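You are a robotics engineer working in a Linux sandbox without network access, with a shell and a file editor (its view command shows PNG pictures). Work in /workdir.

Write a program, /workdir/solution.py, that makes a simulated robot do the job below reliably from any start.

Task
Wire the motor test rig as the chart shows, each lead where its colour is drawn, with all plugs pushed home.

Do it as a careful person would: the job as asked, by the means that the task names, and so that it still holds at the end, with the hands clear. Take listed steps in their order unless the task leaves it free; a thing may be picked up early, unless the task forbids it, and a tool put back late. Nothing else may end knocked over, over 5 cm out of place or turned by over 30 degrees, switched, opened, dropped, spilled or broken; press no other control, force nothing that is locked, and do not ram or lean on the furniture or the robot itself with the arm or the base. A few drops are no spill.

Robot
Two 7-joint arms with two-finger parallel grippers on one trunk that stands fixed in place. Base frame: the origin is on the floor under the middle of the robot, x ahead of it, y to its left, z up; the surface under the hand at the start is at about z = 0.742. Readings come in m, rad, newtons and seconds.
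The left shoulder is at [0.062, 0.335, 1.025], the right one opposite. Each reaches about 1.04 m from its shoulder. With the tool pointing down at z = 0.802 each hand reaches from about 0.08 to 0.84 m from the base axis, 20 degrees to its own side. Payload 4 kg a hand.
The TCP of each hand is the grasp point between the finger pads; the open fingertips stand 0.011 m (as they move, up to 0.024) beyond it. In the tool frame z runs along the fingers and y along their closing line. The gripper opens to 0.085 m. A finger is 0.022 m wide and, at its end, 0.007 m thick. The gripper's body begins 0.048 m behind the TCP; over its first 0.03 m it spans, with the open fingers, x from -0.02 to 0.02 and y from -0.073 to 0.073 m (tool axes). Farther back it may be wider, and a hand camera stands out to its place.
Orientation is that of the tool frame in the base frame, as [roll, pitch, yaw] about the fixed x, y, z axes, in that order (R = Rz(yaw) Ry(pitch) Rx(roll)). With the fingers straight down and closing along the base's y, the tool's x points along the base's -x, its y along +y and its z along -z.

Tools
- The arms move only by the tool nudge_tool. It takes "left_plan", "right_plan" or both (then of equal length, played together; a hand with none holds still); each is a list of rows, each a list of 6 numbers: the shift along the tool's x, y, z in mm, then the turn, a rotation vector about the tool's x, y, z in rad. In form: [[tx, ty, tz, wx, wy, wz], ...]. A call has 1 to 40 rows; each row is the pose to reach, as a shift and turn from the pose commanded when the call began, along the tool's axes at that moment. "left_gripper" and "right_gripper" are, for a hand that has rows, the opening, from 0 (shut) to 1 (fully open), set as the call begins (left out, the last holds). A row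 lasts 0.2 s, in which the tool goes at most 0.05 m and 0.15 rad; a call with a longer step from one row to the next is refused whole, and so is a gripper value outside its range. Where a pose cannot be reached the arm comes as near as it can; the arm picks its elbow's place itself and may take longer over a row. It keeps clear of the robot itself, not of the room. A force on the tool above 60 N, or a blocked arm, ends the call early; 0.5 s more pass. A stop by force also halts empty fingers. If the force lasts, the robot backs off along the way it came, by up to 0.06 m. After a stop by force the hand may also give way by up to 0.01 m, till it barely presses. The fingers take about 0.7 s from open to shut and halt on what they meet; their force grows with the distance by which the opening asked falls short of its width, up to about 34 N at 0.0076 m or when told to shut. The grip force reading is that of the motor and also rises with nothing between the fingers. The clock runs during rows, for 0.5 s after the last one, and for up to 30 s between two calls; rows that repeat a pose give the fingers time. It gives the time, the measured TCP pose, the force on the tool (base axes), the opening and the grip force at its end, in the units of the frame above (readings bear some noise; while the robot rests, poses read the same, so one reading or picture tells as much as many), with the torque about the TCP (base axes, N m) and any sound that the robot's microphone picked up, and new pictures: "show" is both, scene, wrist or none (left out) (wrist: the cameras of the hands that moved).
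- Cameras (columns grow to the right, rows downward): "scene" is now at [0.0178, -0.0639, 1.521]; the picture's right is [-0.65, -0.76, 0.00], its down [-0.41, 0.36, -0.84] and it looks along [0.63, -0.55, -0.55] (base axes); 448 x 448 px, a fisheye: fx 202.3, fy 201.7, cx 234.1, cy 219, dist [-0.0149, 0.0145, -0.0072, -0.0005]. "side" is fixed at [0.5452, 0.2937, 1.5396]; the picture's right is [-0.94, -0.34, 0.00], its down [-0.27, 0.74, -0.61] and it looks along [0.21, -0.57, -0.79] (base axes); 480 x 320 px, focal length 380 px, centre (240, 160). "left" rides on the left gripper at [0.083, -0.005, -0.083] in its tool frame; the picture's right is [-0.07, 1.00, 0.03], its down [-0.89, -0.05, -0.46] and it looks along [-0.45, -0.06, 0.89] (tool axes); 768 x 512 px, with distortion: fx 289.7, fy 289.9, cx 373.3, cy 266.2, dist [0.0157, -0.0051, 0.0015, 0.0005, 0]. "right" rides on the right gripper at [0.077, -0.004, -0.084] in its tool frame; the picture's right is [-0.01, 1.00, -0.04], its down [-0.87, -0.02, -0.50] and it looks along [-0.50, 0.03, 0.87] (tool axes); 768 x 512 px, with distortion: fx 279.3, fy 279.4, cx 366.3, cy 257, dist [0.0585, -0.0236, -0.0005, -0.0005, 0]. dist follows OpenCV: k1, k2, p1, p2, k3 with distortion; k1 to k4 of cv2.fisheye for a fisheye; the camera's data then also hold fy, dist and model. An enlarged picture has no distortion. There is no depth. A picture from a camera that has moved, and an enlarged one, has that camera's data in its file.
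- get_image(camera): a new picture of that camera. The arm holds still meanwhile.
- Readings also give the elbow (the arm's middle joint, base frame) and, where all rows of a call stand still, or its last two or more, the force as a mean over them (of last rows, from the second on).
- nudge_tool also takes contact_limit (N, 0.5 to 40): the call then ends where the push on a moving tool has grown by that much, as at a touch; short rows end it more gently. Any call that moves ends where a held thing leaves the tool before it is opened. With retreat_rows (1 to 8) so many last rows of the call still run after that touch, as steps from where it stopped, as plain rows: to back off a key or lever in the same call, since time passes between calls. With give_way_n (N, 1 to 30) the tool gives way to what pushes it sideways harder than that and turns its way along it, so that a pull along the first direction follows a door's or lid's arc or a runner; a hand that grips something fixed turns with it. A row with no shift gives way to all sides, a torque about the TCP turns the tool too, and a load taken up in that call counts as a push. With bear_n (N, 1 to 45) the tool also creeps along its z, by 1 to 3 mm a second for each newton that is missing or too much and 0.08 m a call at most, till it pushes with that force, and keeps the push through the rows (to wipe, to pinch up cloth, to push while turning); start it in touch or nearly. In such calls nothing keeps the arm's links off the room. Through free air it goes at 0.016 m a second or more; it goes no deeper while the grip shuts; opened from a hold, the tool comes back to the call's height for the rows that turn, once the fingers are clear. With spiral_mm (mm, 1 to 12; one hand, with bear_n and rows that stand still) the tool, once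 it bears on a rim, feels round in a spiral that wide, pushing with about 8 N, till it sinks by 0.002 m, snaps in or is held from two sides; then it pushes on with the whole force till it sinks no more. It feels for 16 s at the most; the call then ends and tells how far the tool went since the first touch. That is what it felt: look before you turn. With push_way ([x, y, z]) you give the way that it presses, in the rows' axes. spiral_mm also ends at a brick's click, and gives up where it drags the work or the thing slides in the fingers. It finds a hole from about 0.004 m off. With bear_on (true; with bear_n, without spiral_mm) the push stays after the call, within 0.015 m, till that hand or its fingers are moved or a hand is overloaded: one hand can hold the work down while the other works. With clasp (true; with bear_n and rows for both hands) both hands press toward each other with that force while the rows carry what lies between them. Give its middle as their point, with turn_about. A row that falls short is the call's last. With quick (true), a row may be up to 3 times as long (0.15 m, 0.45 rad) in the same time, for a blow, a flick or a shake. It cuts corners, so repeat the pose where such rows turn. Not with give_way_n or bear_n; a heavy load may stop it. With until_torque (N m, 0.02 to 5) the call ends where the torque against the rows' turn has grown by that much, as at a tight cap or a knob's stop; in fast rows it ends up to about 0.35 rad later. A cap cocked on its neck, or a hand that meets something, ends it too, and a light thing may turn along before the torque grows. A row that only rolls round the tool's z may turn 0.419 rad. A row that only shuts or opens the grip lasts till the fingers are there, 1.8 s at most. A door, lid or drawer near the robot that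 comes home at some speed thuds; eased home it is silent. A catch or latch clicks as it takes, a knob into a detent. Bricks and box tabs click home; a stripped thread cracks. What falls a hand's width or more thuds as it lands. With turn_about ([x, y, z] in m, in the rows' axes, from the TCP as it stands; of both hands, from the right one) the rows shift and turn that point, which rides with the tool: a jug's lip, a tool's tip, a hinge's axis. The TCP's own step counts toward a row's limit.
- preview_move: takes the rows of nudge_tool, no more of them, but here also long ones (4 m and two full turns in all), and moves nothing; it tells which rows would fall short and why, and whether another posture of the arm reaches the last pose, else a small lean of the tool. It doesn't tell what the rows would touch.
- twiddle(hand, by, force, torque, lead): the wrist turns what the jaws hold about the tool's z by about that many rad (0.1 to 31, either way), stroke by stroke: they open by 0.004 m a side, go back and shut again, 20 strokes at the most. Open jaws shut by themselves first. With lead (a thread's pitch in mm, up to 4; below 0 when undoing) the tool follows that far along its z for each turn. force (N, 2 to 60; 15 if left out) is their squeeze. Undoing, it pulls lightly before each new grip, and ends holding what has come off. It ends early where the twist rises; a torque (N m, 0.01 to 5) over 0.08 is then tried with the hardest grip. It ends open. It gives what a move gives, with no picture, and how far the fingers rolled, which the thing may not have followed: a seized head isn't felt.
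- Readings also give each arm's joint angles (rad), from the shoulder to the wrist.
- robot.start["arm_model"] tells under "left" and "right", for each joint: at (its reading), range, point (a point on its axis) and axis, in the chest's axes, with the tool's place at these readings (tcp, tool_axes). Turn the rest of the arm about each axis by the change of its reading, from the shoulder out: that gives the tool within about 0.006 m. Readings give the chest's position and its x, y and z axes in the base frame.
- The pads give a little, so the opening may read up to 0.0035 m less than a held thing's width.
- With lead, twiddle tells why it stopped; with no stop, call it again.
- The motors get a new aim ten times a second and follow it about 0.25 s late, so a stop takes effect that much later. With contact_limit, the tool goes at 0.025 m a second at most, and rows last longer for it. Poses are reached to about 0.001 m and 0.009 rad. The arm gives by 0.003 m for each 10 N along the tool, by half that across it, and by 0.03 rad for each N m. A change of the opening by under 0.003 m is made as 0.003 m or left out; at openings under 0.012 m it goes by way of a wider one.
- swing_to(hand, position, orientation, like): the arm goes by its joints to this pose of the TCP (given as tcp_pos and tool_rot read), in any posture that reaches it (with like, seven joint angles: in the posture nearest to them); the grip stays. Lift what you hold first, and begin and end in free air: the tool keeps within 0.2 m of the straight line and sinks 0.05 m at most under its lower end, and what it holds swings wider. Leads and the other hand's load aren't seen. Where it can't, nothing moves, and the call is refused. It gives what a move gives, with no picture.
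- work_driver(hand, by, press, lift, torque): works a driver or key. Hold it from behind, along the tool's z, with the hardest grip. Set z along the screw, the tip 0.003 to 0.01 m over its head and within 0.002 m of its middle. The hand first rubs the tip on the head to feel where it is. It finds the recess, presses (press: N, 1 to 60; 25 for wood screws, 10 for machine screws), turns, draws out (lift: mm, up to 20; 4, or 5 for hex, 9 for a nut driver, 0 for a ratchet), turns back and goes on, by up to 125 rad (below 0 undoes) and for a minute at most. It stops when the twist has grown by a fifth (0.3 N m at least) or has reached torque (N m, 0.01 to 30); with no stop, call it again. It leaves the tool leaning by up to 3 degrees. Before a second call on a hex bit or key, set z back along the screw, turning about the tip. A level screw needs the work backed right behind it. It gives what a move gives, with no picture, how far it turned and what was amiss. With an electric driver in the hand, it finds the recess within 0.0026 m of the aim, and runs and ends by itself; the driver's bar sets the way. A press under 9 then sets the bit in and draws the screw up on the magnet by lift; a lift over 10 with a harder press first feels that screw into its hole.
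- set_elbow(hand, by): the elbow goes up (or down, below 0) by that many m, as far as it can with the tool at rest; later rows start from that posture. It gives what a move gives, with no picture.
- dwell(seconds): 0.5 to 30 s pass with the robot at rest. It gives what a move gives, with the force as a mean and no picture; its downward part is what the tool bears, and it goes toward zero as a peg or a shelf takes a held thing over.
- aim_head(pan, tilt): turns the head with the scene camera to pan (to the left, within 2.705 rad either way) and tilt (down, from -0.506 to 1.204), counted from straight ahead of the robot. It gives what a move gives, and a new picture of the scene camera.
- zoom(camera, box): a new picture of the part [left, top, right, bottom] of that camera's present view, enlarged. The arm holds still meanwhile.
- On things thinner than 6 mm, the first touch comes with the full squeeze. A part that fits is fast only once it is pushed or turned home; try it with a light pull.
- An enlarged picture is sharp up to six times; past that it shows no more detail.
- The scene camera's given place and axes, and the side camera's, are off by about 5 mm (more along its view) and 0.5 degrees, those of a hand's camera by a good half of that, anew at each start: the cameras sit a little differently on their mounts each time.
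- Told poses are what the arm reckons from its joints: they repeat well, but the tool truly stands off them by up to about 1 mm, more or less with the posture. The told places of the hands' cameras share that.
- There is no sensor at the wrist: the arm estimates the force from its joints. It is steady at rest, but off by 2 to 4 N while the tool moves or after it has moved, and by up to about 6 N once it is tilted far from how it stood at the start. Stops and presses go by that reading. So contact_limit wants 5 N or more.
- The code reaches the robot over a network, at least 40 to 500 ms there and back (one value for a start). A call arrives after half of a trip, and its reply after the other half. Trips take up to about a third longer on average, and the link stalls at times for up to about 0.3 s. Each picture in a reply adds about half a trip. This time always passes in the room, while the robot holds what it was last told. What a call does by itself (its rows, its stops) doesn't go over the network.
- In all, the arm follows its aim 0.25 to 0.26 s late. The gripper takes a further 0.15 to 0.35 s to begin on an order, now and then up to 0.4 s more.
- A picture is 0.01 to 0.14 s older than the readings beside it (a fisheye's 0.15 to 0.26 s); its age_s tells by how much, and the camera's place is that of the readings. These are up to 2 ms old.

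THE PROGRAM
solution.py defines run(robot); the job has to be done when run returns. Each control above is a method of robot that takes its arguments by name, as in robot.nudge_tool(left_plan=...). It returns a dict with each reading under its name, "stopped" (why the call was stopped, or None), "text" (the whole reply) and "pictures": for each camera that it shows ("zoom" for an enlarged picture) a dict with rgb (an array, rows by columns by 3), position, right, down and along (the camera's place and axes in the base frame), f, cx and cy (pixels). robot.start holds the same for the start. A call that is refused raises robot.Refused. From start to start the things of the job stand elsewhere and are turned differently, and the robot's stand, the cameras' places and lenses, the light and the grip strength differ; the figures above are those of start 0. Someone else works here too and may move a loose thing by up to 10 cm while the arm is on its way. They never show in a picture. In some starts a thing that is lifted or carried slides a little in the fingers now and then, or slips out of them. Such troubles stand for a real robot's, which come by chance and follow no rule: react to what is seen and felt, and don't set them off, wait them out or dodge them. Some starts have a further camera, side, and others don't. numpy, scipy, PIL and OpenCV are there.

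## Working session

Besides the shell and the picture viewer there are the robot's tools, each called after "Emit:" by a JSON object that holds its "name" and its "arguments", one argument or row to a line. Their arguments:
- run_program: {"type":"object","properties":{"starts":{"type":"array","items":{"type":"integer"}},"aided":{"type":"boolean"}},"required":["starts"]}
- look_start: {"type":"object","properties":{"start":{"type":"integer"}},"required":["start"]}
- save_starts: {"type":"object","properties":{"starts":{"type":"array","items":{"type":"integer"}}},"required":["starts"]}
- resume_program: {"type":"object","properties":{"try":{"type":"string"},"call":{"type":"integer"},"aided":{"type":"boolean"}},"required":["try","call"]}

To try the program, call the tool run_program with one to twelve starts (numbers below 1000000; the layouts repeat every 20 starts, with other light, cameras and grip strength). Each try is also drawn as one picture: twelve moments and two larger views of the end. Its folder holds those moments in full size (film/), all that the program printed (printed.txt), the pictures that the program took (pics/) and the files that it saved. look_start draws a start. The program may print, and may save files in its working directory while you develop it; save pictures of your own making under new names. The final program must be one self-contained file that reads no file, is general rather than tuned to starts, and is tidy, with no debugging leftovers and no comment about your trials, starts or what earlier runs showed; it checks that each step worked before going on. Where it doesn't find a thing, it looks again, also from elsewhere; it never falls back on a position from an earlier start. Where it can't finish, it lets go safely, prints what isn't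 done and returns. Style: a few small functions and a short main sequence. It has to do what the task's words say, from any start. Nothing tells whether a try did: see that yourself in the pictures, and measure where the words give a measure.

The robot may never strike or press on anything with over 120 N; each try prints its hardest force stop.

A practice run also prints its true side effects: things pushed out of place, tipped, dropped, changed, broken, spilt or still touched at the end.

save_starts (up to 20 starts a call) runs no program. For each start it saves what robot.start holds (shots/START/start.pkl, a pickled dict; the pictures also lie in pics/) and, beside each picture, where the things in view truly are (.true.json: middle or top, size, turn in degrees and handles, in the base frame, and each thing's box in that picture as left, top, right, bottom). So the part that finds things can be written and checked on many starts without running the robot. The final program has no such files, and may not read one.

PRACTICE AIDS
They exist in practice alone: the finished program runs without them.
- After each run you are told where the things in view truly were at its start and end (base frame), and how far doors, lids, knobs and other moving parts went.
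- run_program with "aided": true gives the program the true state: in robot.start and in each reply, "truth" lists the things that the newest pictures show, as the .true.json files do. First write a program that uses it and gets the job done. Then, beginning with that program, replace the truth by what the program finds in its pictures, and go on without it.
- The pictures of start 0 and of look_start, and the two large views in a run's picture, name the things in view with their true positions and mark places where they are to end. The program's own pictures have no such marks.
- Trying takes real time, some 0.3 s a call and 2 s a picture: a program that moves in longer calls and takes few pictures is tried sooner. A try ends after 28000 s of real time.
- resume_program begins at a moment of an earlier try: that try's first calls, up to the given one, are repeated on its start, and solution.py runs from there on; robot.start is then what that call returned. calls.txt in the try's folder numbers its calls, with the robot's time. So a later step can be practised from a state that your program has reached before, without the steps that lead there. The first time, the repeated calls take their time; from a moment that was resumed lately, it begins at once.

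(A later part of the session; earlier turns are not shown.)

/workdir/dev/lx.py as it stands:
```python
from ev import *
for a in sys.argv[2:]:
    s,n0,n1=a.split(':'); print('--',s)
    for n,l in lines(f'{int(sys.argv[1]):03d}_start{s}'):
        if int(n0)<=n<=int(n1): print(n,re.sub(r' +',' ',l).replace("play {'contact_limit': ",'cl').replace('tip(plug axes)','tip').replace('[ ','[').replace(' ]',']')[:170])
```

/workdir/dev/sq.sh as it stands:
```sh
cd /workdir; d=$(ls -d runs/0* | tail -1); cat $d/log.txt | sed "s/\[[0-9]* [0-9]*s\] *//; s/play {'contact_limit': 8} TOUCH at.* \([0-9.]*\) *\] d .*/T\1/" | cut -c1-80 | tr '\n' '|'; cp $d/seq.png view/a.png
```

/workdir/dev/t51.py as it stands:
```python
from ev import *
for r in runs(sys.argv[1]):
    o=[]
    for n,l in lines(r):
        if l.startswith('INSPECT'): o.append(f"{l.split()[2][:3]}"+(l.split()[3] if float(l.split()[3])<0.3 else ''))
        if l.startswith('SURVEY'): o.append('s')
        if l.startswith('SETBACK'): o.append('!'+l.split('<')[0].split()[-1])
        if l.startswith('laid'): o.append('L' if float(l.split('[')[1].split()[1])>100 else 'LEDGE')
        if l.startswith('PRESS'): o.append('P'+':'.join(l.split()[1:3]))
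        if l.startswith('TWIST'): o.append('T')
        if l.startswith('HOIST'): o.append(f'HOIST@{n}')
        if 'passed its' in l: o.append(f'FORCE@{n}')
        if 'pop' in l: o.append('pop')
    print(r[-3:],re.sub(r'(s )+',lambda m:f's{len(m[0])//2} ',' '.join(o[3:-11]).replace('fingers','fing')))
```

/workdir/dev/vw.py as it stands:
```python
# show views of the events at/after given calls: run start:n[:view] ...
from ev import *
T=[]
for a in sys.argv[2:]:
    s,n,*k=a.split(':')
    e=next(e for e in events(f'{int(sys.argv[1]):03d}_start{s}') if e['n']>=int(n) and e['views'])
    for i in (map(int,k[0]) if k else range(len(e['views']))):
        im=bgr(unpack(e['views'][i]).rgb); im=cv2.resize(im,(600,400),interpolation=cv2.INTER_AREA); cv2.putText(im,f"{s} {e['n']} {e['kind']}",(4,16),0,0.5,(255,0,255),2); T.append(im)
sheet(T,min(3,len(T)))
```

Emit:
{"name": "run_program", "arguments": {
  "starts": [515,600,601,603,604,605,607,609,610,612,614,619]
}}

```text
start 515: the program ran to its end; ended at 1935 s after 941 calls; force stops 0; side effects: none; picture: runs/039_start515/film.png
truly, at the start (base frame, m): black lead middle [0.761, -0.213, 0.745]; black plug middle [0.75, -0.121, 0.742], turned 71.0 degrees; black plug middle [0.652, -0.227, 0.743], turned 52.0 degrees; red lead middle [0.673, -0.316, 0.749]; red plug middle [0.628, -0.375, 0.744], turned 39.0 degrees; red plug middle [0.755, -0.342, 0.741], turned 170.0 degrees; orange lead middle [0.681, -0.467, 0.741]; orange plug middle [0.74, -0.426, 0.741], turned -23.0 degrees; orange plug middle [0.667, -0.627, 0.741], turned -99.0 degrees; yellow lead middle [0.646, -0.535, 0.742]; yellow plug middle [0.619, -0.418, 0.743], turned -13.0 degrees; yellow plug middle [0.581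, -0.646, 0.742], turned 171.0 degrees; blue lead middle [0.639, -0.435, 0.747]; blue plug middle [0.577, -0.566, 0.744], turned -12.0 degrees; blue plug middle [0.634, -0.283, 0.744], turned -12.0 degrees; knurled nut middle [0.577, 0.093, 0.743], turned -124.0 degrees
truly, at the end (base frame, m): black lead middle [0.576, -0.246, 0.783]; black plug middle [0.547, -0.329, 0.781], turned -75.0 degrees; black plug middle [0.59, -0.129, 0.781], turned -107.0 degrees; red lead middle [0.602, -0.227, 0.791]; red plug middle [0.567, -0.228, 0.781], turned -42.0 degrees; red plug middle [0.582, -0.168, 0.781], turned -105.0 degrees; orange lead middle [0.618, -0.346, 0.774]; orange plug middle [0.559, -0.273, 0.781], turned -141.0 degrees; orange plug middle [0.539, -0.37, 0.781], turned -103.0 degrees; yellow lead middle [0.585, -0.482, 0.776]; yellow plug middle [0.53, -0.415, 0.781], turned -102.0 degrees; yellow plug middle [0.506, -0.523, 0.781], turned -151.0 degrees; blue lead middle [0.567, -0.515, 0.768]; blue plug middle [0.499, -0.56, 0.781], turned -119.0 degrees; blue plug middle [0.521, -0.456, 0.781], turned -125.0 degrees
All plugs are home.
sim 1935 real 2414 cpu 152

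start 600: the program ran to its end; ended at 2324 s after 1132 calls; force stops 0; side effects: none; picture: runs/039_start600/film.png
truly, at the start (base frame, m): black lead middle [0.736, -0.054, 0.758]; black plug middle [0.732, -0.011, 0.748], turned -2.0 degrees; black plug middle [0.66, 0.022, 0.748], turned -89.0 degrees; red lead middle [0.717, -0.144, 0.751]; red plug middle [0.656, -0.129, 0.751], turned -3.0 degrees; red plug middle [0.655, -0.201, 0.751], turned 74.0 degrees; orange lead middle [0.697, -0.454, 0.749]; orange plug middle [0.706, -0.57, 0.748], turned -65.0 degrees; orange plug middle [0.645, -0.482, 0.748], turned 154.0 degrees; yellow lead middle [0.734, -0.383, 0.75]; yellow plug middle [0.642, -0.285, 0.751], turned 152.0 degrees; yellow plug middle [0.706, -0.521, 0.748], turned -93.0 degrees; blue lead middle [0.676, -0.526, 0.759]; blue plug middle [0.6, -0.539, 0.749], turned 104.0 degrees; blue plug middle [0.637, -0.536, 0.748], turned 159.0 degrees; knurled nut middle [0.561, 0.194, 0.749], turned -110.0 degrees
truly, at the end (base frame, m): black lead middle [0.594, -0.141, 0.79]; black plug middle [0.567, -0.247, 0.788], turned -150.0 degrees; black plug middle [0.583, -0.034, 0.788], turned -31.0 degrees; red lead middle [0.662, -0.084, 0.78]; red plug middle [0.581, -0.075, 0.788], turned -56.0 degrees; red plug middle [0.576, -0.142, 0.788], turned -92.0 degrees; orange lead middle [0.629, -0.256, 0.784]; orange plug middle [0.565, -0.285, 0.788], turned -118.0 degrees; orange plug middle [0.573, -0.183, 0.788], turned -118.0 degrees; yellow lead middle [0.62, -0.361, 0.786]; yellow plug middle [0.553, -0.436, 0.788], turned -97.0 degrees; yellow plug middle [0.561, -0.331, 0.788], turned -126.0 degrees; blue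 lead middle [0.606, -0.432, 0.798]; blue plug middle [0.558, -0.367, 0.788], turned -58.0 degrees; blue plug middle [0.55, -0.476, 0.788], turned -100.0 degrees
All plugs are home.
sim 2324 real 2900 cpu 180

start 601: the program ran to its end; ended at 2852 s after 1381 calls; force stops 0; side effects: none; picture: runs/039_start601/film.png
truly, at the start (base frame, m): black lead middle [0.863, 0.035, 0.746]; black plug middle [0.873, 0.115, 0.738], turned 55.0 degrees; black plug middle [0.813, 0.077, 0.738], turned -139.0 degrees; red lead middle [0.786, 0.003, 0.738]; red plug middle [0.715, 0.131, 0.739], turned 70.0 degrees; red plug middle [0.777, -0.118, 0.738], turned -166.0 degrees; orange lead middle [0.708, -0.189, 0.75]; orange plug middle [0.688, -0.276, 0.741], turned -9.0 degrees; orange plug middle [0.681, -0.143, 0.74], turned 20.0 degrees; yellow lead middle [0.718, -0.269, 0.738]; yellow plug middle [0.687, -0.101, 0.738], turned 120.0 degrees; yellow plug middle [0.691, -0.429, 0.741], turned -45.0 degrees; blue lead middle [0.784, -0.299, 0.762]; blue plug middle [0.823, -0.329, 0.739], turned 111.0 degrees; blue plug middle [0.69, -0.234, 0.741], turned 28.0 degrees; crossbar middle [0.603, 0.437, 0.742], turned -68.0 degrees
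truly, at the end (base frame, m): black lead middle [0.607, -0.055, 0.785]; black plug middle [0.596, 0.03, 0.778], turned -89.0 degrees; black plug middle [0.604, -0.177, 0.779], turned -94.0 degrees; red lead middle [0.655, -0.015, 0.775]; red plug middle [0.598, -0.01, 0.778], turned -87.0 degrees; red plug middle [0.6, -0.076, 0.778], turned -113.0 degrees; orange lead middle [0.623, -0.157, 0.783]; orange plug middle [0.606, -0.218, 0.779], turned -106.0 degrees; orange plug middle [0.601, -0.118, 0.778], turned -137.0 degrees; yellow lead middle [0.616, -0.307, 0.787]; yellow plug middle [0.612, -0.372, 0.779], turned -131.0 degrees; yellow plug middle [0.606, -0.266, 0.778], turned -144.0 degrees; blue lead middle [0.628, -0.343, 0.786]; blue plug middle [0.605, -0.299, 0.778], turned 16.0 degrees; blue plug middle [0.614, -0.41, 0.779], turned -99.0 degrees
All plugs are home.
sim 2852 real 3690 cpu 181

start 603: the program ran to its end; ended at 2448 s after 1182 calls; force stops 1, the hardest at 60 N; side effects: none; picture: runs/039_start603/film.png
truly, at the start (base frame, m): black lead middle [0.672, -0.303, 0.757]; black plug middle [0.688, -0.223, 0.743], turned -67.0 degrees; black plug middle [0.687, -0.349, 0.74], turned 2.0 degrees; red lead middle [0.809, -0.156, 0.747]; red plug middle [0.866, -0.11, 0.741], turned 50.0 degrees; red plug middle [0.854, -0.076, 0.742], turned -162.0 degrees; orange lead middle [0.8, -0.074, 0.738]; orange plug middle [0.747, -0.008, 0.74], turned 118.0 degrees; orange plug middle [0.76, -0.053, 0.741], turned 172.0 degrees; yellow lead middle [0.68, -0.574, 0.741]; yellow plug middle [0.644, -0.648, 0.745], turned 0.0 degrees; yellow plug middle [0.665, -0.577, 0.741], turned 81.0 degrees; blue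 lead middle [0.691, -0.56, 0.742]; blue plug middle [0.752, -0.505, 0.741], turned -79.0 degrees; blue plug middle [0.773, -0.587, 0.741], turned 20.0 degrees; crossbar middle [0.641, 0.346, 0.744], turned -118.0 degrees
truly, at the end (base frame, m): black lead middle [0.67, -0.219, 0.773]; black plug middle [0.6, -0.322, 0.78], turned -44.0 degrees; black plug middle [0.623, -0.12, 0.78], turned -107.0 degrees; red lead middle [0.672, -0.209, 0.799]; red plug middle [0.618, -0.16, 0.78], turned -116.0 degrees; red plug middle [0.61, -0.22, 0.78], turned -36.0 degrees; orange lead middle [0.666, -0.283, 0.772]; orange plug middle [0.597, -0.365, 0.78], turned -101.0 degrees; orange plug middle [0.607, -0.264, 0.78], turned -108.0 degrees; yellow lead middle [0.616, -0.476, 0.782]; yellow plug middle [0.591, -0.407, 0.78], turned -48.0 degrees; yellow plug middle [0.58, -0.517, 0.78], turned -104.0 degrees; blue lead middle [0.632, -0.541, 0.795]; blue plug middle [0.576, -0.558, 0.78], turned -115.0 degrees; blue plug middle [0.585, -0.453, 0.78], turned -157.0 degrees
All plugs are home.
sim 2448 real 2958 cpu 193

start 604: the program ran to its end; ended at 1948 s after 937 calls; force stops 0; side effects: none; picture: runs/039_start604/film.png
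truly, at the start (base frame, m): black lead middle [0.629, 0.553, 0.752]; black plug middle [0.613, 0.557, 0.75], turned 157.0 degrees; black plug middle [0.623, 0.468, 0.75], turned -175.0 degrees; red lead middle [0.693, 0.457, 0.752]; red plug middle [0.671, 0.364, 0.75], turned -20.0 degrees; red plug middle [0.752, 0.395, 0.75], turned 124.0 degrees; orange lead middle [0.63, 0.44, 0.754]; orange plug middle [0.703, 0.307, 0.755], turned -7.0 degrees; orange plug middle [0.541, 0.575, 0.75], turned 19.0 degrees; yellow lead middle [0.749, 0.293, 0.755]; yellow plug middle [0.624, 0.329, 0.75], turned -141.0 degrees; yellow plug middle [0.82, 0.21, 0.75], turned -154.0 degrees; blue lead middle [0.871, 0.128, 0.748]; blue plug middle [0.916, 0.077, 0.75], turned -87.0 degrees; blue plug middle [0.838, 0.04, 0.75], turned -160.0 degrees; square pillar middle [0.475, 0.657, 0.811], turned -87.0 degrees
truly, at the end (base frame, m): black lead middle [0.56, 0.324, 0.794]; black plug middle [0.455, 0.391, 0.79], turned -59.0 degrees; black plug middle [0.589, 0.23, 0.79], turned -102.0 degrees; red lead middle [0.533, 0.373, 0.792]; red plug middle [0.481, 0.358, 0.79], turned -96.0 degrees; red plug middle [0.523, 0.308, 0.79], turned -100.0 degrees; orange lead middle [0.591, 0.287, 0.797]; orange plug middle [0.548, 0.276, 0.79], turned -118.0 degrees; orange plug middle [0.614, 0.199, 0.79], turned -104.0 degrees; yellow lead middle [0.734, 0.146, 0.781]; yellow plug middle [0.644, 0.163, 0.79], turned -108.0 degrees; yellow plug middle [0.712, 0.086, 0.79], turned -46.0 degrees; blue lead middle [0.693, 0.092, 0.806]; blue plug middle [0.731, 0.05, 0.79], turned 119.0 degrees; blue plug middle [0.669, 0.132, 0.79], turned -118.0 degrees; square pillar middle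 [0.475, 0.657, 0.811], turned -87.0 degrees
All plugs are home.
sim 1948 real 2590 cpu 120

start 605: the program ran to its end; ended at 4512 s after 2121 calls; force stops 2, the hardest at 60 N; side effects: none; picture: runs/039_start605/film.png
truly, at the start (base frame, m): black lead middle [0.726, -0.104, 0.751]; black plug middle [0.679, -0.17, 0.748], turned -180.0 degrees; black plug middle [0.68, -0.095, 0.744], turned -62.0 degrees; red lead middle [0.774, -0.137, 0.754]; red plug middle [0.752, -0.201, 0.744], turned -168.0 degrees; red plug middle [0.812, -0.184, 0.744], turned -156.0 degrees; orange lead middle [0.754, -0.137, 0.75]; orange plug middle [0.768, 0.014, 0.744], turned -5.0 degrees; orange plug middle [0.699, -0.236, 0.747], turned -36.0 degrees; yellow lead middle [0.766, -0.297, 0.75]; yellow plug middle [0.712, -0.336, 0.744], turned -177.0 degrees; yellow plug middle [0.724, -0.252, 0.746], turned -176.0 degrees; blue lead middle [0.805, -0.505, 0.746]; blue plug middle [0.789, -0.542, 0.748], turned 84.0 degrees; blue plug middle [0.795, -0.409, 0.745], turned -16.0 degrees; knurled nut middle [0.584, 0.133, 0.745], turned -54.0 degrees
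truly, at the end (base frame, m): black lead middle [0.66, -0.181, 0.779]; black plug middle [0.609, -0.245, 0.784], turned -87.0 degrees; black plug middle [0.596, -0.042, 0.784], turned -142.0 degrees; red lead middle [0.657, -0.122, 0.783]; red plug middle [0.598, -0.081, 0.784], turned -140.0 degrees; red plug middle [0.603, -0.144, 0.784], turned -107.0 degrees; orange lead middle [0.647, -0.238, 0.783]; orange plug middle [0.604, -0.284, 0.784], turned 72.0 degrees; orange plug middle [0.606, -0.183, 0.784], turned -87.0 degrees; yellow lead middle [0.65, -0.37, 0.787]; yellow plug middle [0.617, -0.442, 0.784], turned 178.0 degrees; yellow plug middle [0.608, -0.334, 0.784], turned 139.0 degrees; blue lead middle [0.678, -0.416, 0.789]; blue plug middle [0.615, -0.374, 0.784], turned -138.0 degrees; blue plug middle [0.623, -0.479, 0.784], turned -107.0 degrees; crossbar middle [0.533, 0.385, 0.748], turned -73.0 degrees
All plugs are home.
sim 4512 real 5333 cpu 232

start 607: the program ran to its end; ended at 4833 s after 2438 calls; force stops 0; side effects: none; picture: runs/039_start607/film.png
truly, at the start (base frame, m): black lead middle [0.69, -0.101, 0.745]; black plug middle [0.624, 0.017, 0.738], turned 170.0 degrees; black plug middle [0.687, -0.208, 0.741], turned -114.0 degrees; red lead middle [0.725, -0.035, 0.738]; red plug middle [0.702, 0.038, 0.738], turned 132.0 degrees; red plug middle [0.762, -0.151, 0.738], turned -148.0 degrees; orange lead middle [0.694, -0.432, 0.741]; orange plug middle [0.682, -0.532, 0.739], turned 173.0 degrees; orange plug middle [0.64, -0.444, 0.739], turned 58.0 degrees; yellow lead middle [0.7, -0.482, 0.741]; yellow plug middle [0.646, -0.513, 0.738], turned -77.0 degrees; yellow plug middle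 [0.669, -0.585, 0.738], turned -110.0 degrees; blue lead middle [0.715, -0.469, 0.745]; blue plug middle [0.743, -0.423, 0.738], turned 115.0 degrees; blue plug middle [0.652, -0.548, 0.738], turned 154.0 degrees; knurled nut middle [0.554, 0.181, 0.74], turned -44.0 degrees
truly, at the end (base frame, m): black lead middle [0.631, -0.158, 0.776]; black plug middle [0.586, -0.04, 0.779], turned -170.0 degrees; black plug middle [0.565, -0.239, 0.779], turned 39.0 degrees; red lead middle [0.659, -0.113, 0.769]; red plug middle [0.664, -0.206, 0.743], turned 158.0 degrees; red plug middle [0.58, -0.138, 0.778], turned -49.0 degrees; orange lead middle [0.633, -0.308, 0.768]; orange plug middle [0.574, -0.185, 0.779], turned -164.0 degrees; orange plug middle [0.617, -0.363, 0.783], turned 149.0 degrees; yellow lead middle [0.625, -0.37, 0.773]; yellow plug middle [0.555, -0.433, 0.78], turned -64.0 degrees; yellow plug middle [0.563, -0.331, 0.778], turned -143.0 degrees; blue lead middle [0.686, -0.374, 0.773]; blue plug middle [0.664, -0.397, 0.755], turned 31.0 degrees; blue plug middle [0.687, -0.37, 0.741], turned 39.0 degrees
TIME [0, 2, 3, 4, 6, 8]
sim 4833 real 7313 cpu 387

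start 609: the program ran to its end; ended at 1781 s after 834 calls; force stops 0; side effects: none; picture: runs/039_start609/film.png
truly, at the start (base frame, m): black lead middle [0.791, -0.158, 0.742]; black plug middle [0.802, -0.238, 0.745], turned -104.0 degrees; black plug middle [0.673, -0.159, 0.747], turned -134.0 degrees; red lead middle [0.828, -0.203, 0.742]; red plug middle [0.791, -0.155, 0.745], turned 143.0 degrees; red plug middle [0.779, -0.202, 0.744], turned 88.0 degrees; orange lead middle [0.732, -0.164, 0.743]; orange plug middle [0.776, -0.035, 0.744], turned 37.0 degrees; orange plug middle [0.724, -0.248, 0.744], turned -5.0 degrees; yellow lead middle [0.686, -0.509, 0.753]; yellow plug middle [0.62, -0.571, 0.744], turned -100.0 degrees; yellow plug middle [0.665, -0.586, 0.744], turned -131.0 degrees; blue lead middle [0.715, -0.405, 0.749]; blue plug middle [0.661, -0.312, 0.744], turned -80.0 degrees; blue plug middle [0.748, -0.334, 0.744], turned 175.0 degrees; knurled nut middle [0.536, 0.152, 0.745], turned -127.0 degrees
truly, at the end (base frame, m): black lead middle [0.646, -0.158, 0.79]; black plug middle [0.58, -0.262, 0.784], turned -94.0 degrees; black plug middle [0.598, -0.056, 0.784], turned -96.0 degrees; red lead middle [0.633, -0.129, 0.785]; red plug middle [0.589, -0.161, 0.784], turned -95.0 degrees; red plug middle [0.594, -0.097, 0.784], turned -116.0 degrees; orange lead middle [0.621, -0.243, 0.787]; orange plug middle [0.585, -0.202, 0.784], turned -121.0 degrees; orange plug middle [0.576, -0.304, 0.784], turned -133.0 degrees; yellow lead middle [0.63, -0.422, 0.787]; yellow plug middle [0.563, -0.455, 0.784], turned -103.0 degrees; yellow plug middle [0.572, -0.349, 0.784], turned -111.0 degrees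; blue lead middle [0.614, -0.433, 0.795]; blue plug middle [0.56, -0.495, 0.784], turned -99.0 degrees; blue plug middle [0.568, -0.39, 0.784], turned -129.0 degrees
All plugs are home.
sim 1781 real 2359 cpu 134

start 610: the program ran to its end; ended at 1656 s after 873 calls; force stops 0; side effects: none; picture: runs/039_start610/film.png
truly, at the start (base frame, m): black lead middle [0.777, -0.178, 0.763]; black plug middle [0.793, -0.135, 0.755], turned 130.0 degrees; black plug middle [0.665, -0.176, 0.757], turned -11.0 degrees; red lead middle [0.715, -0.265, 0.752]; red plug middle [0.765, -0.117, 0.755], turned 40.0 degrees; red plug middle [0.618, -0.397, 0.759], turned 61.0 degrees; orange lead middle [0.652, -0.327, 0.785]; orange plug middle [0.647, -0.212, 0.758], turned 170.0 degrees; orange plug middle [0.63, -0.355, 0.755], turned -178.0 degrees; yellow lead middle [0.728, -0.471, 0.756]; yellow plug middle [0.649, -0.417, 0.758], turned 170.0 degrees; yellow plug middle [0.643, -0.499, 0.777], turned -101.0 degrees; blue lead middle [0.763, -0.483, 0.755]; blue plug middle [0.767, -0.343, 0.755], turned -11.0 degrees; blue plug middle [0.685, -0.636, 0.755], turned 56.0 degrees; knurled nut middle [0.566, 0.057, 0.756], turned -61.0 degrees
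truly, at the end (base frame, m): black lead middle [0.583, -0.234, 0.797]; black plug middle [0.582, -0.141, 0.795], turned 166.0 degrees; black plug middle [0.547, -0.343, 0.795], turned -128.0 degrees; red lead middle [0.624, -0.21, 0.786]; red plug middle [0.578, -0.179, 0.795], turned -122.0 degrees; red plug middle [0.567, -0.239, 0.795], turned -76.0 degrees; orange lead middle [0.585, -0.286, 0.811]; orange plug middle [0.558, -0.277, 0.795], turned -38.0 degrees; orange plug middle [0.541, -0.382, 0.795], turned -113.0 degrees; yellow lead middle [0.585, -0.501, 0.79]; yellow plug middle [0.512, -0.533, 0.795], turned -121.0 degrees; yellow plug middle [0.532, -0.426, 0.795], turned -103.0 degrees; blue lead middle [0.569, -0.524, 0.802]; blue plug middle [0.505, -0.572, 0.795], turned -120.0 degrees; blue plug middle [0.522, -0.468, 0.795], turned -161.0 degrees
All plugs are home.
sim 1656 real 2203 cpu 117

start 612: the program ran to its end; ended at 4819 s after 2379 calls; force stops 0; side effects: none; picture: runs/039_start612/film.png
truly, at the start (base frame, m): black lead middle [0.843, -0.056, 0.745]; black plug middle [0.784, -0.003, 0.743], turned 104.0 degrees; black plug middle [0.775, -0.165, 0.743], turned 61.0 degrees; red lead middle [0.714, -0.19, 0.746]; red plug middle [0.695, -0.33, 0.743], turned -36.0 degrees; red plug middle [0.725, -0.146, 0.765], turned -91.0 degrees; orange lead middle [0.725, -0.139, 0.752]; orange plug middle [0.76, -0.273, 0.744], turned -149.0 degrees; orange plug middle [0.688, -0.029, 0.745], turned -1.0 degrees; yellow lead middle [0.781, -0.508, 0.746]; yellow plug middle [0.701, -0.493, 0.744], turned 178.0 degrees; yellow plug middle [0.705, -0.543, 0.744], turned 114.0 degrees; blue lead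 middle [0.678, -0.411, 0.745]; blue plug middle [0.64, -0.499, 0.744], turned 123.0 degrees; blue plug middle [0.691, -0.292, 0.743], turned 153.0 degrees; knurled nut middle [0.557, 0.159, 0.745], turned -92.0 degrees
truly, at the end (base frame, m): black lead middle [0.645, -0.116, 0.787]; black plug middle [0.602, -0.208, 0.783], turned -101.0 degrees; black plug middle [0.604, -0.004, 0.783], turned -142.0 degrees; red lead middle [0.66, -0.206, 0.785]; red plug middle [0.769, -0.229, 0.748], turned 164.0 degrees; red plug middle [0.603, -0.108, 0.783], turned -136.0 degrees; orange lead middle [0.63, -0.219, 0.791]; orange plug middle [0.602, -0.148, 0.784], turned -127.0 degrees; orange plug middle [0.601, -0.249, 0.784], turned -119.0 degrees; yellow lead middle [0.637, -0.335, 0.798]; yellow plug middle [0.599, -0.297, 0.784], turned -147.0 degrees; yellow plug middle [0.597, -0.404, 0.783], turned -156.0 degrees; blue lead middle [0.616, -0.311, 0.793]; blue plug middle [0.6, -0.331, 0.783], turned -62.0 degrees; blue plug middle [0.599, -0.439, 0.784], turned -78.0 degrees
TIME [0, 2, 3, 4, 5, 6, 7, 8, 9]
sim 4819 real 6023 cpu 205

start 614: the program ran to its end; ended at 3384 s after 1575 calls; force stops 0; side effects: none; picture: runs/039_start614/film.png
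truly, at the start (base frame, m): black lead middle [0.761, -0.23, 0.752]; black plug middle [0.77, -0.163, 0.753], turned 90.0 degrees; black plug middle [0.661, -0.305, 0.757], turned 86.0 degrees; red lead middle [0.824, -0.234, 0.752]; red plug middle [0.801, -0.084, 0.753], turned 148.0 degrees; red plug middle [0.796, -0.326, 0.754], turned 97.0 degrees; orange lead middle [0.678, -0.368, 0.759]; orange plug middle [0.659, -0.246, 0.759], turned -101.0 degrees; orange plug middle [0.632, -0.485, 0.757], turned 86.0 degrees; yellow lead middle [0.648, -0.592, 0.76]; yellow plug middle [0.619, -0.575, 0.753], turned 18.0 degrees; yellow plug middle [0.641, -0.662, 0.753], turned -138.0 degrees; blue lead middle [0.743, -0.571, 0.754]; blue plug middle [0.674, -0.565, 0.755], turned -26.0 degrees; blue plug middle [0.79, -0.58, 0.756], turned 152.0 degrees; knurled nut middle [0.594, 0.018, 0.754], turned -119.0 degrees
truly, at the end (base frame, m): black lead middle [0.62, -0.285, 0.807]; black plug middle [0.569, -0.36, 0.793], turned -127.0 degrees; black plug middle [0.601, -0.154, 0.793], turned -101.0 degrees; red lead middle [0.639, -0.271, 0.795]; red plug middle [0.585, -0.257, 0.793], turned -97.0 degrees; red plug middle [0.595, -0.192, 0.793], turned -86.0 degrees; orange lead middle [0.651, -0.365, 0.79]; orange plug middle [0.579, -0.298, 0.793], turned -112.0 degrees; orange plug middle [0.564, -0.397, 0.793], turned -86.0 degrees; yellow lead middle [0.6, -0.524, 0.788]; yellow plug middle [0.556, -0.446, 0.793], turned -146.0 degrees; yellow plug middle [0.541, -0.551, 0.793], turned -125.0 degrees; blue lead middle [0.594, -0.534, 0.794]; blue plug middle [0.535, -0.59, 0.793], turned -121.0 degrees; blue plug middle [0.551, -0.483, 0.793], turned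 -98.0 degrees
All plugs are home.
sim 3384 real 4400 cpu 343

start 619: the program ran to its end; ended at 1632 s after 826 calls; force stops 0; side effects: none; picture: runs/039_start619/film.png
truly, at the start (base frame, m): black lead middle [0.776, -0.103, 0.763]; black plug middle [0.697, -0.057, 0.75], turned 82.0 degrees; black plug middle [0.686, -0.126, 0.751], turned 156.0 degrees; red lead middle [0.867, -0.201, 0.754]; red plug middle [0.918, -0.161, 0.747], turned 23.0 degrees; red plug middle [0.819, -0.187, 0.748], turned 161.0 degrees; orange lead middle [0.666, -0.441, 0.752]; orange plug middle [0.648, -0.451, 0.748], turned 51.0 degrees; orange plug middle [0.654, -0.543, 0.748], turned -164.0 degrees; yellow lead middle [0.737, -0.435, 0.748]; yellow plug middle [0.676, -0.504, 0.75], turned 172.0 degrees; yellow plug middle [0.766, -0.368, 0.748], turned -20.0 degrees; blue lead middle [0.68, -0.503, 0.755]; blue plug middle [0.7, -0.611, 0.747], turned -142.0 degrees; blue plug middle [0.639, -0.413, 0.767], turned 4.0 degrees; knurled nut middle [0.628, 0.124, 0.749], turned -65.0 degrees
truly, at the end (base frame, m): black lead middle [0.633, -0.185, 0.786]; black plug middle [0.59, -0.277, 0.787], turned -149.0 degrees; black plug middle [0.621, -0.07, 0.787], turned -100.0 degrees; red lead middle [0.662, -0.173, 0.778]; red plug middle [0.604, -0.176, 0.787], turned -159.0 degrees; red plug middle [0.615, -0.11, 0.787], turned -116.0 degrees; orange lead middle [0.654, -0.31, 0.776]; orange plug middle [0.586, -0.315, 0.787], turned -113.0 degrees; orange plug middle [0.601, -0.213, 0.787], turned -104.0 degrees; yellow lead middle [0.619, -0.46, 0.803]; yellow plug middle [0.563, -0.468, 0.787], turned -150.0 degrees; yellow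 plug middle [0.579, -0.362, 0.787], turned -133.0 degrees; blue lead middle [0.602, -0.401, 0.792]; blue plug middle [0.559, -0.503, 0.787], turned -60.0 degrees; blue plug middle [0.574, -0.4, 0.788], turned -104.0 degrees
All plugs are home.
sim 1632 real 2074 cpu 123
```

```bash
cd /workdir; cp dev/old/solution037.py solution.py; for s in 605 607 612 614 601; do echo "== $s"; grep -h SETBACK runs/039_start$s/log.txt | sed 's/.*SETBACK //; s/ <.*//' | sort | uniq -c | sort -rn | sed 's/  */ /g' | tr '\n' ';'; echo; done; grep -h "  swing" runs/039_*/log.txt | awk '{h=($0~/hold/); l=($NF>0); c[h" "l]++} END {for (k in c) print "hold,lifted",k,c[k]}'; grep -h "passed its limit" runs/039_*/log.txt | sed 's/  */ /g; s/(the readings are from after the//' | cut -c1-200
```

```text
== 605
 4 something is in the way of the fingers; 3 the hand was held up on its way; 2 the fingers missed the plug; 1 the pin did not find the socket; 1 end;
== 607
 18 something is in the way of the fingers; 8 the fingers missed the plug; 6 the hand was held up on its way; 4 the hand was held back as it rose; 2 there is no way to a pose; 2 the pin did not find the socket; 1 the plug has slipped; 1 end;
== 612
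 24 the hand was held up on its way; 6 the hand was held back as it rose; 5 something is in the way of the fingers; 2 the fingers missed the plug; 1 the pin did not find the socket; 1 end;
== 614
 9 the hand was held up on its way; 5 the fingers missed the plug; 2 there is no way to a pose; 2 something is in the way of the fingers; 1 the hand was held back as it rose; 1 end;
== 601
 4 the hand was held up on its way; 3 the fingers missed the plug; 2 the hand was held back as it rose; 1 the plug has slipped; 1 the plug has left the fingers; 1 end;
hold,lifted 1 0 108
hold,lifted 1 1 40
hold,lifted 0 0 283
hold,lifted 0 1 103
[399 865s] play {} the force on the tool passed its limit at 60 N  at [-219.9 0.4 93.9] d [-1.7 2.5 14.7] F [0.4 0.4 1. ] w 0.0
[335 737s] play {} the force on the tool passed its limit at 60 N  at [72.4 -1.5 93.9] d [-0.6 1.1 9.9] F [ 1. -1.4 -0.1] w 0.0
[1358 2996s] play {} the force on the tool passed its limit at 60 N  at [-73.5 0. 94.1] d [-0.4 2.2 10.9] F [ 0.3 -0.7 0.7] w 0.0
```

```bash
cd /workdir/dev; python3 t51.py 039 | grep -A3 "^.\{0,20\}612" | cut -c1-2200 | head -2
```

```text
612 red P2:0 red L red P1:0 bla P4:0 bla bla P0:0 ora !plug ora !socket L P5:None ora P5:0 ora L ora P3:0 blu !fing blu !fing blu !way L blu !fing blu !way !way LEDGE P9:None blu P7:None blu !fing blu !fing blu !way !way LEDGE P9:None blu P7:0 s5 blu !rose !way !way !way blu !way L P9:None blu !way L P9:None blu !rose !way !way blu L blu P9:0 yel P8:0 yel L yel P6:0 P0:0 P1:2.5 T P1:2.4 T P1:2.4 T P1:2.4 T P1:2.2 P2:0 P3:0 P4:0 P5:0 P6:0 P7:0 P8:0 P9:0 red !rose !way !way !way P1:2.5 T P1:2.3 T P1:2.4 T P1:2.3 T P1:2.3 red !rose !way !way !way P1:2.2 T P1:2.1 T P1:1.9 T P1:2.0 T P1:1.8 red !rose !way !way !way P1:2.1 T P1:2.1 T P1:2.1 T P1:2.0 T P1:2.2 red !rose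 !way !way !way P1:2.1 T P1:2.4 T P1:2.3
614 bla P0:0 s4 bla !plug bla L bla P4:0 ora P5:0 s5 ora !plug s2 ora !way !way pop pop LEDGE ora !fing s8 ora0.23 !fing ora pop HOIST@556 L P5:None ora P5:0 s5 ora !pose L P3:None ora P3:0 red !plug red !plug red P1:0 red !way !way LEDGE red P2:0 yel P8:0 yel P6:0 blu P9:0 s1 blu L blu !pose L P7:None blu P7:0 P0:None P1:0 P2:0 P3:0 P4:None P5:0 P6:0 P7:0 P8:0 P9:0 s3 bla !plug bla L bla P4:0 bla !rose !way !way !way s12 bla0.26 !way !way bla P0:0
```

```bash
cd /workdir/dev; grep -n "PRESS 1 \|REJECT\|HOIST" ../runs/039_start612/log.txt | sed 's/  */ /g' | awk '{print $1,$3,$4,$5}' | sed 's/^[0-9]*:\[//' | tr '\n' ';' | cut -c1-900; echo; n=$(grep "PRESS 1 2" ../runs/039_start612/log.txt | head -1 | sed 's/\[\([0-9]*\) .*/\1/'); python3 lx.py 039 612:$((n-16)):$((n+22)) | cut -c1-170; n=$(grep "PULL" ../runs/039_start612/log.txt | head -1 | sed 's/\[\([0-9]*\) .*/\1/'); python3 lx.py 039 612:$n:$((n+24)) | cut -c1-170; python3 vw.py 039 612:$n
```

```text
258 PRESS 1 0;1306 PRESS 1 2.5;1306 REJECT 1 ;1345 PRESS 1 2.4;1345 REJECT 1 ;1384 PRESS 1 2.4;1384 REJECT 1 ;1423 PRESS 1 2.4;1423 REJECT 1 ;1462 PRESS 1 2.2;1462 REJECT 1 ;1543 PRESS 1 2.5;1543 REJECT 1 ;1583 PRESS 1 2.3;1583 REJECT 1 ;1621 PRESS 1 2.4;1621 REJECT 1 ;1659 PRESS 1 2.3;1659 REJECT 1 ;1697 PRESS 1 2.3;1697 REJECT 1 ;1747 PRESS 1 2.2;1747 REJECT 1 ;1787 PRESS 1 2.1;1787 REJECT 1 ;1825 PRESS 1 1.9;1825 REJECT 1 ;1864 PRESS 1 2.0;1864 REJECT 1 ;1902 PRESS 1 1.8;1902 REJECT 1 ;1950 PRESS 1 2.1;1950 REJECT 1 ;1991 PRESS 1 2.1;1991 REJECT 1 ;2029 PRESS 1 2.1;2029 REJECT 1 ;2068 PRESS 1 2.0;2068 REJECT 1 ;2106 PRESS 1 2.2;2106 REJECT 1 ;2155 PRESS 1 2.1;2155 REJECT 1 ;2194 PRESS 1 2.4;2194 REJECT 1 ;2233 PRESS 1 2.3;2233 REJECT 1 ;2272 PRESS 1 2.3;2272 REJECT 1 ;2310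 PRESS 1 2.3;2310 REJECT 1 ;2341 PRESS 1 None;

-- 612
1296 pushed 2.6 F 20.4 True 1:2.8 4:2.8 7:2.8 10:2.7 12:2.7 15:2.7 18:2.7 20:2.6
1298 cl8} TOUCH at [-180.1 0.4 96.4] d [-0.1 0.4 15.6] F [-0.2 -0.6 0.7] w 0.0
1302 cl8} TOUCH at [-180. 0.9 96.3] d [0. 0.9 15.5] F [0.5 0.1 2.2] w 0.0
1306 cl8} TOUCH at [-180.6 -0.7 96.3] d [-0.6 -0.7 15.5] F [0.3 -1.8 1.9] w 0.0
1306 PRESS 1 2.5 h 2.5 False
1306 REJECT 1
1320 STOPPED twiddle the twist at the wrist rose to the torque asked for [[0.0008048833733138436, 0.999999594747052, -0.00040332181692120077, -179.65420708594442], [0.999
1320 TWIST 1.7 ['fingers rolled: 0.314', 'stopped: the twist at the wrist rose to the torque asked for'] 18.5
1327 cl8} TOUCH at [-180.2 -0.1 96.5] d [-0.2 -0.1 15.7] F [-0.9 1.1 0.4] w 0.0
-- 612
1501 INSPECT right red 1.00 at [-180. 0. 57.2] pin [0. -0. -1.] sl [0.7 0.7 0.] PULL moved 477
1501 plan 5.7 grasp 0.6 o20 sq1 slant 5.0 z [0.1 0.1 -1.] socket None None
1510 cl40} the arm was blocked at [-181.3 -1.4 82.5] d [0.1 0.1 -43.8] F [-0.3 3.5 -1.5] w 12.0
1510 picked w 12.0 miss [0.1 0. 0.7] F [3.5 0.3 -1.5]
1511 cl14} TOUCH at [-181.3 -1.5 82.5] d [0. -0.1 -42.5] F [0.3 1.3 1.6] w 12.0
1511 SETBACK the hand was held back as it rose < run wire_all wire try_plug attempt advance rise
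1512 cl14} TOUCH at [-180.4 0. 82.9] d [-107.7 -86.8 -2.5] F [-0.8 -3. -1.1] w 12.0
1513 SETBACK the hand was held up on its way < attempt advance put_aside lay_down travel
1514 cl14} TOUCH at [-179.6 1.4 82.6] d [-7.3 -86.3 -1.3] F [0.2 -2.6 -0.5] w 12.0
1515 SETBACK the hand was held up on its way < attempt advance put_aside lay_down travel
1516 cl14} TOUCH at [-176.6 -0.4 82.5] d [-87.2 -14.7 -25.5] F [-1.4 -1.7 -1.5] w 12.3
1517 SETBACK the hand was held up on its way < attempt advance put_aside lay_down travel
1518 cl14} TOUCH at [-176.9 -0.3 82.6] d [4.5 1.2 9.8] F [-1.9 -0.6 -1.5] w 12.3
1521 left [-181. -0.8 72.6]
```

View /workdir/view/a.png

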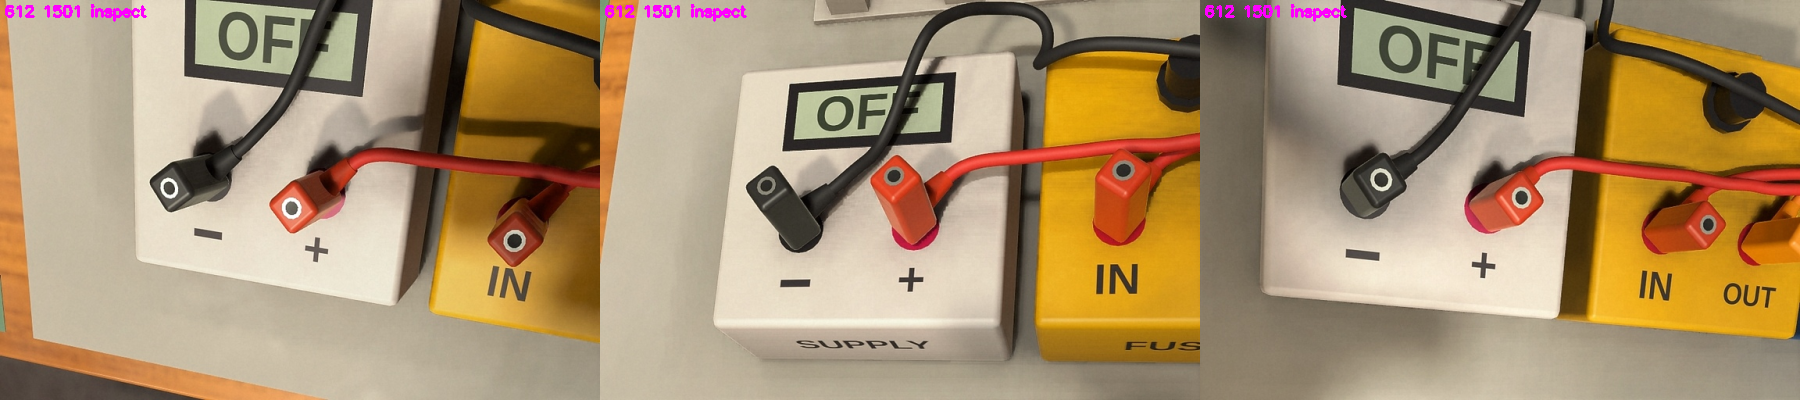

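```bash
cd /workdir/dev; python3 t51.py 039 | grep "^60[57]" | cut -c1-1500; grep -h -B1 "in the way of the fingers" ../runs/039_start607/log.txt | grep play | sed "s/  */ /g; s/play {'contact_limit': 8} TOUCH//; s/ [0-9]*s\]/]/" | cut -c1-100
```

```text
605 yel P8:3.9 T P8:0 yel !fing yel !fing yel L yel P6:3.6 T FORCE@335 P6:0 bla L bla L bla P4:None bla bla P4:0 bla L P3:None bla P0:0 ora !way L ora !fing ora L ora P5:3.6 T P5:3.3 T P5:13.6 ora !fing P5:3.6 T P5:4.1 T P5:4.0 pop T P5:3.1 T P5:1.9 ora pop L P5:None ora P5:0 ora !plug ora !way L ora !plug ora !way ora L ora !socket L P3:None ora FORCE@1358 P3:0 red L red P2:0 red P1:0 blu P9:0 blu P7:0 P0:0 P1:0 P2:0 P3:0 P4:0 P5:3.1 T P5:3.0 T P5:4.0 pop T P5:2.8 T P5:7.1 P6:0 P7:0 P8:0 P9:0 ora pop L P5:None ora P5:4.8 T P5:4.0 T P5:5.0 T P5:0
607 bla !socket L P4:None bla P4:3.0 T P4:0 s4 bla L bla !plug bla !fing bla L bla P0:0 ora P5:0 ora !plug ora L ora !slipped L P3:None ora L ora P3:13.5 ora !fing P3:13.1 ora !fing P3:13.9 ora L P3:None ora pop HOIST@700 L P5:None ora P3:0 ora P5:6.5 T P5:13.9 ora !fing P5:13.9 ora !fing P5:13.9 ora L P5:None ora P5:0 yel L yel L yel P8:3.5 T P8:3.8 T P8:5.5 pop T P8:14.0 yel !plug P8:14.0 yel !fing P8:14.1 yel !fing P8:13.6 yel !way !pose LEDGE P8:None yel P8:3.4 T P8:0 yel !way L yel !fing yel !way L yel !plug yel !fing yel !pose L yel !fing yel !way L yel pop pop !rose L P8:None yel L yel P8:0 yel L yel yel !rose yel !plug yel !fing yel !plug yel !rose yel !fing yel !way L ora !plug P5:None yel !socket L P6:None yel L yel P6:0 red !rose !way L red P2:0 s3 red !fing red !plug red !fing red !fing red !fing red !fing
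[325]  at [ 30.6 168.5 34.9] d [-3.3 1.8 6. ] F [-0.1 3.3 1.4] w 19.9
[603]  at [-74.4 -9.8 105.5] d [ 0.3 -0.3 9.6] F [ 2.8 -0.5 1.7] w 19.9
[630]  at [-74.4 -9.9 103.3] d [-0.7 -0.9 28.9] F [ 0.5 -0.4 1.2] w 22.1
[881]  at [ 34.2 -4.1 102.8] d [-0.8 0.2 10.9] F [ 0.5 -2.9 2.3] w 19.9
[911]  at [ 17.9 -6.5 106.5] d [ 0.4 0.4 17.6] F [-0.5 1.9 1.1] w 24.7
[1261]  at [179.5 -7.4 107.1] d [ 1. 0.4 13.9] F [ 0.1 -1. 0.4] w 20.9
[1289]  at [185.2 3.3 101.2] d [ 1.5 4.8 32.3] F [ 1.2 -0.8 0. ] w 20.9
[1477]  at [ 81.8 185. 39.5] d [3. 3. 9.7] F [ 1.3 -2. 0.5] w 21.1
[1549]  at [ 99.4 171.1 35.5] d [1.2 0.4 7.8] F [ 2.9 -1.4 1.3] w 21.1
[1602]  at [ 97.4 166.4 39.2] d [-0.1 0.4 12.3] F [0.8 1.1 2.3] w 19.7
[1857]  at [213.2 147.7 48.5] d [-1.6 0.5 17.2] F [ 1.4 0. -1.2] w 20.9
[1909]  at [206.8 168.2 46.9] d [-2. 1.8 18.3] F [0.5 0.8 3.5] w 22.1
[2220]  at [ 88.6 106.4 44.7] d [-1.9 2. 14.1] F [0.5 1.3 1.7] w 20.9
[2259]  at [ 90.2 106.8 48.3] d [-0.3 1.7 16.5] F [1.8 3.1 4. ] w 20.9
[2274]  at [108.9 92.9 40.2] d [-0.6 -0.3 9.5] F [2.5 2.1 2.1] w 32.9
[2288]  at [ 87.7 108.8 44.9] d [-0.2 1.1 14.3] F [3.4 2.3 3.6] w 20.9
[2303]  at [105.7 95.8 39.4] d [ 0.2 -0.2 11.5] F [1.9 0.1 1.4] w 41.5
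[2330]  at [ 88.7 107. 46. ] d [ 0.1 0.5 14.5] F [2.8 1.6 2.7] w 20.9
```

```bash
cd /workdir/dev; grep -h -B6 "PRESS 5 [1-9]" ../runs/039_start605/log.txt | grep "pushed" | sed "s/  */ /g; s/ [0-9]*s\]/]/" | cut -c1-150; grep -h "PULL" ../runs/039_start605/log.txt | cut -c1-60;  grep -h "INSPECT" ../runs/039_start607/log.txt | awk -F'[[ ]' '$2>2200 || ($2>580 && $2<610){printf "%s ",$2}'; n=$(grep -h "PULL" ../runs/039_start605/log.txt | tail -1 | sed 's/\[\([0-9]*\) .*/\1/'); m=$(grep -h "INSPECT" ../runs/039_start607/log.txt | awk -F'[[ ]' '$2>2275{print $2}' | head -1); k=$(grep -h "INSPECT" ../runs/039_start607/log.txt | awk -F'[[ ]' '$2>580{print $2}' | head -1); python3 vw.py 039 605:$n 607:$m 607:$k
```

```text
[738] pushed 2.2 F 31.7 True 1:5.7 4:5.7 6:5.7 10:5.6 12:5.5 15:5.5 18:5.1 20:4.9 23:4.5 26:4.2 26:2.2 29:2.2 32:2.2
[778] pushed 2.0 F 31.9 True -1:6.7 3:6.5 6:6.5 9:6.4 12:6.1 13:5.9 16:5.2 20:4.9 21:4.3 23:3.3 26:3.2 26:2.1 29:2.0 32:2.0
[816] pushed 8.5 F 23.8 False 1:8.5 4:8.5 6:8.5 9:8.5 12:8.4 15:8.4 18:8.4 21:8.4 24:8.5
[858] pushed 1.7 F 32.9 True 1:12.4 2:12.2 7:12.1 10:11.9 12:11.8 9:7.7 11:7.2 12:6.5 16:6.3 17:5.4 20:5.2 22:4.7 24:4.3 27:3.0 28:3.0 29:1.8* 33:1.7
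[898] pushed 1.8 F 35.1 True 1:6.4 5:6.5 7:6.4 10:6.2 13:6.2 16:5.8 19:5.4 21:4.8 24:4.3 26:3.5 27:3.5 28:1.8 32:1.8 35:1.8
[937] pushed 2.0 F 34.1 True 1:7.0 4:6.8 7:6.7 10:6.8 12:6.5 15:5.8 18:5.4 20:5.0 22:4.5 24:4.2 26:3.4 27:2.4 30:2.0 34:2.0
[990] pushed 1.6 F 44.1 True -0:14.4 2:13.8 6:13.4 7:12.0 6:10.2 8:9.8 10:8.6 12:8.3 15:7.5 17:7.1 20:6.6 20:5.3 24:5.3 25:4.8 28:4.6 30:4.5 33:4.4 36
[1031] pushed 0.6 F 30.6 True -1:6.0 3:5.8 6:5.8 9:5.8 12:5.8 15:5.5 16:5.2 19:4.5 22:4.4 23:3.3 24:1.7* 27:1.6 29:1.0 31:0.6
[1613] pushed 2.1 F 31.4 True 1:3.8 4:3.8 7:3.7 10:3.7 13:3.7 16:3.6 19:3.6 22:3.4 23:2.3 25:2.2 28:2.1 31:2.1
[1653] pushed 2.0 F 32.4 True 2:6.7 5:6.6 8:6.5 10:6.5 13:6.5 15:6.0 19:5.5 21:4.7 23:4.6 26:4.1 26:2.9 29:2.8 30:2.0 32:2.0
[1695] pushed 2.4 F 37.5 True 2:6.6 5:6.5 8:6.4 10:6.4 13:6.1 15:5.9 18:5.4 20:5.1 22:4.8 26:4.1 27:3.5 30:3.4 29:2.1 35:2.4 38:2.4
[1738] pushed 1.4 F 30.9 True 0:12.1 2:11.6 5:11.7 7:10.5 7:8.5 8:7.3 9:6.7 12:6.2 15:5.8 16:5.5 19:5.1 21:4.8 23:4.3 25:3.1 26:2.2 28:1.4* 31:1.4
[1781] pushed 3.9 F 45.1 False 0:7.4 3:7.5 6:7.5 9:7.5 12:6.7 14:6.6 17:6.4 20:5.9 22:5.8 25:5.8 28:5.5 31:5.5 34:5.3 36:4.9 38:3.9 42:3.9 45:3.9
[1807] pushed 4.0 F 44.3 False 0:7.2 3:7.2 7:7.1 10:7.1 12:6.7 14:6.7 17:6.6 20:6.3 22:5.6 25:5.6 28:5.6 31:5.5 34:5.5 36:4.9 39:4.8 41:4.0 44:4.0
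[1902] pushed 3.4 F 43.7 False 2:7.1 5:7.0 8:7.0 11:6.6 14:6.3 16:5.7 19:5.7 21:5.3 23:5.2 26:5.0 29:4.8 32:4.4 35:4.0 37:3.7 40:3.4 44:3.4
[1927] pushed 3.4 F 43.6 False 1:6.3 4:6.3 7:6.3 10:6.3 13:6.2 16:6.0 20:5.7 21:5.3 24:4.9 27:4.5 29:4.5 32:4.4 35:4.0 38:3.7 41:3.7 44:3.4
[1962] pushed 2.9 F 43.8 True 1:7.0 4:6.8 6:6.8 9:6.8 12:6.3 15:5.9 16:5.6 20:5.2 23:5.1 24:4.8 27:4.5 29:3.5 32:3.5 36:3.4 37:2.7 41:2.9 44:2.9
[2006] pushed 3.8 F 44.9 False 1:7.7 5:7.8 8:7.7 9:7.8 12:6.8 15:6.4 17:6.3 20:6.1 23:6.1 26:5.6 27:5.2 30:4.8 34:4.5 35:4.6 38:4.5 40:3.7 45:3.8
[2030] pushed 3.0 F 38.6 True 1:6.2 4:6.2 7:6.1 10:6.0 13:5.9 16:5.8 19:5.5 21:5.2 23:4.8 25:4.5 28:4.4 31:4.4 33:3.0 35:3.0 39:3.0
[829 1840s] INSPECT right orange 1.00 at [27.   0.  68.6] pi
[1048 2280s] INSPECT right orange 1.00 at [27.   0.  56.9] p
[1833 3952s] INSPECT right orange 1.00 at [27.   0.  62.1] p
597 2214 2227 2253 2266 2282 2295 2324 2337 2379 
```

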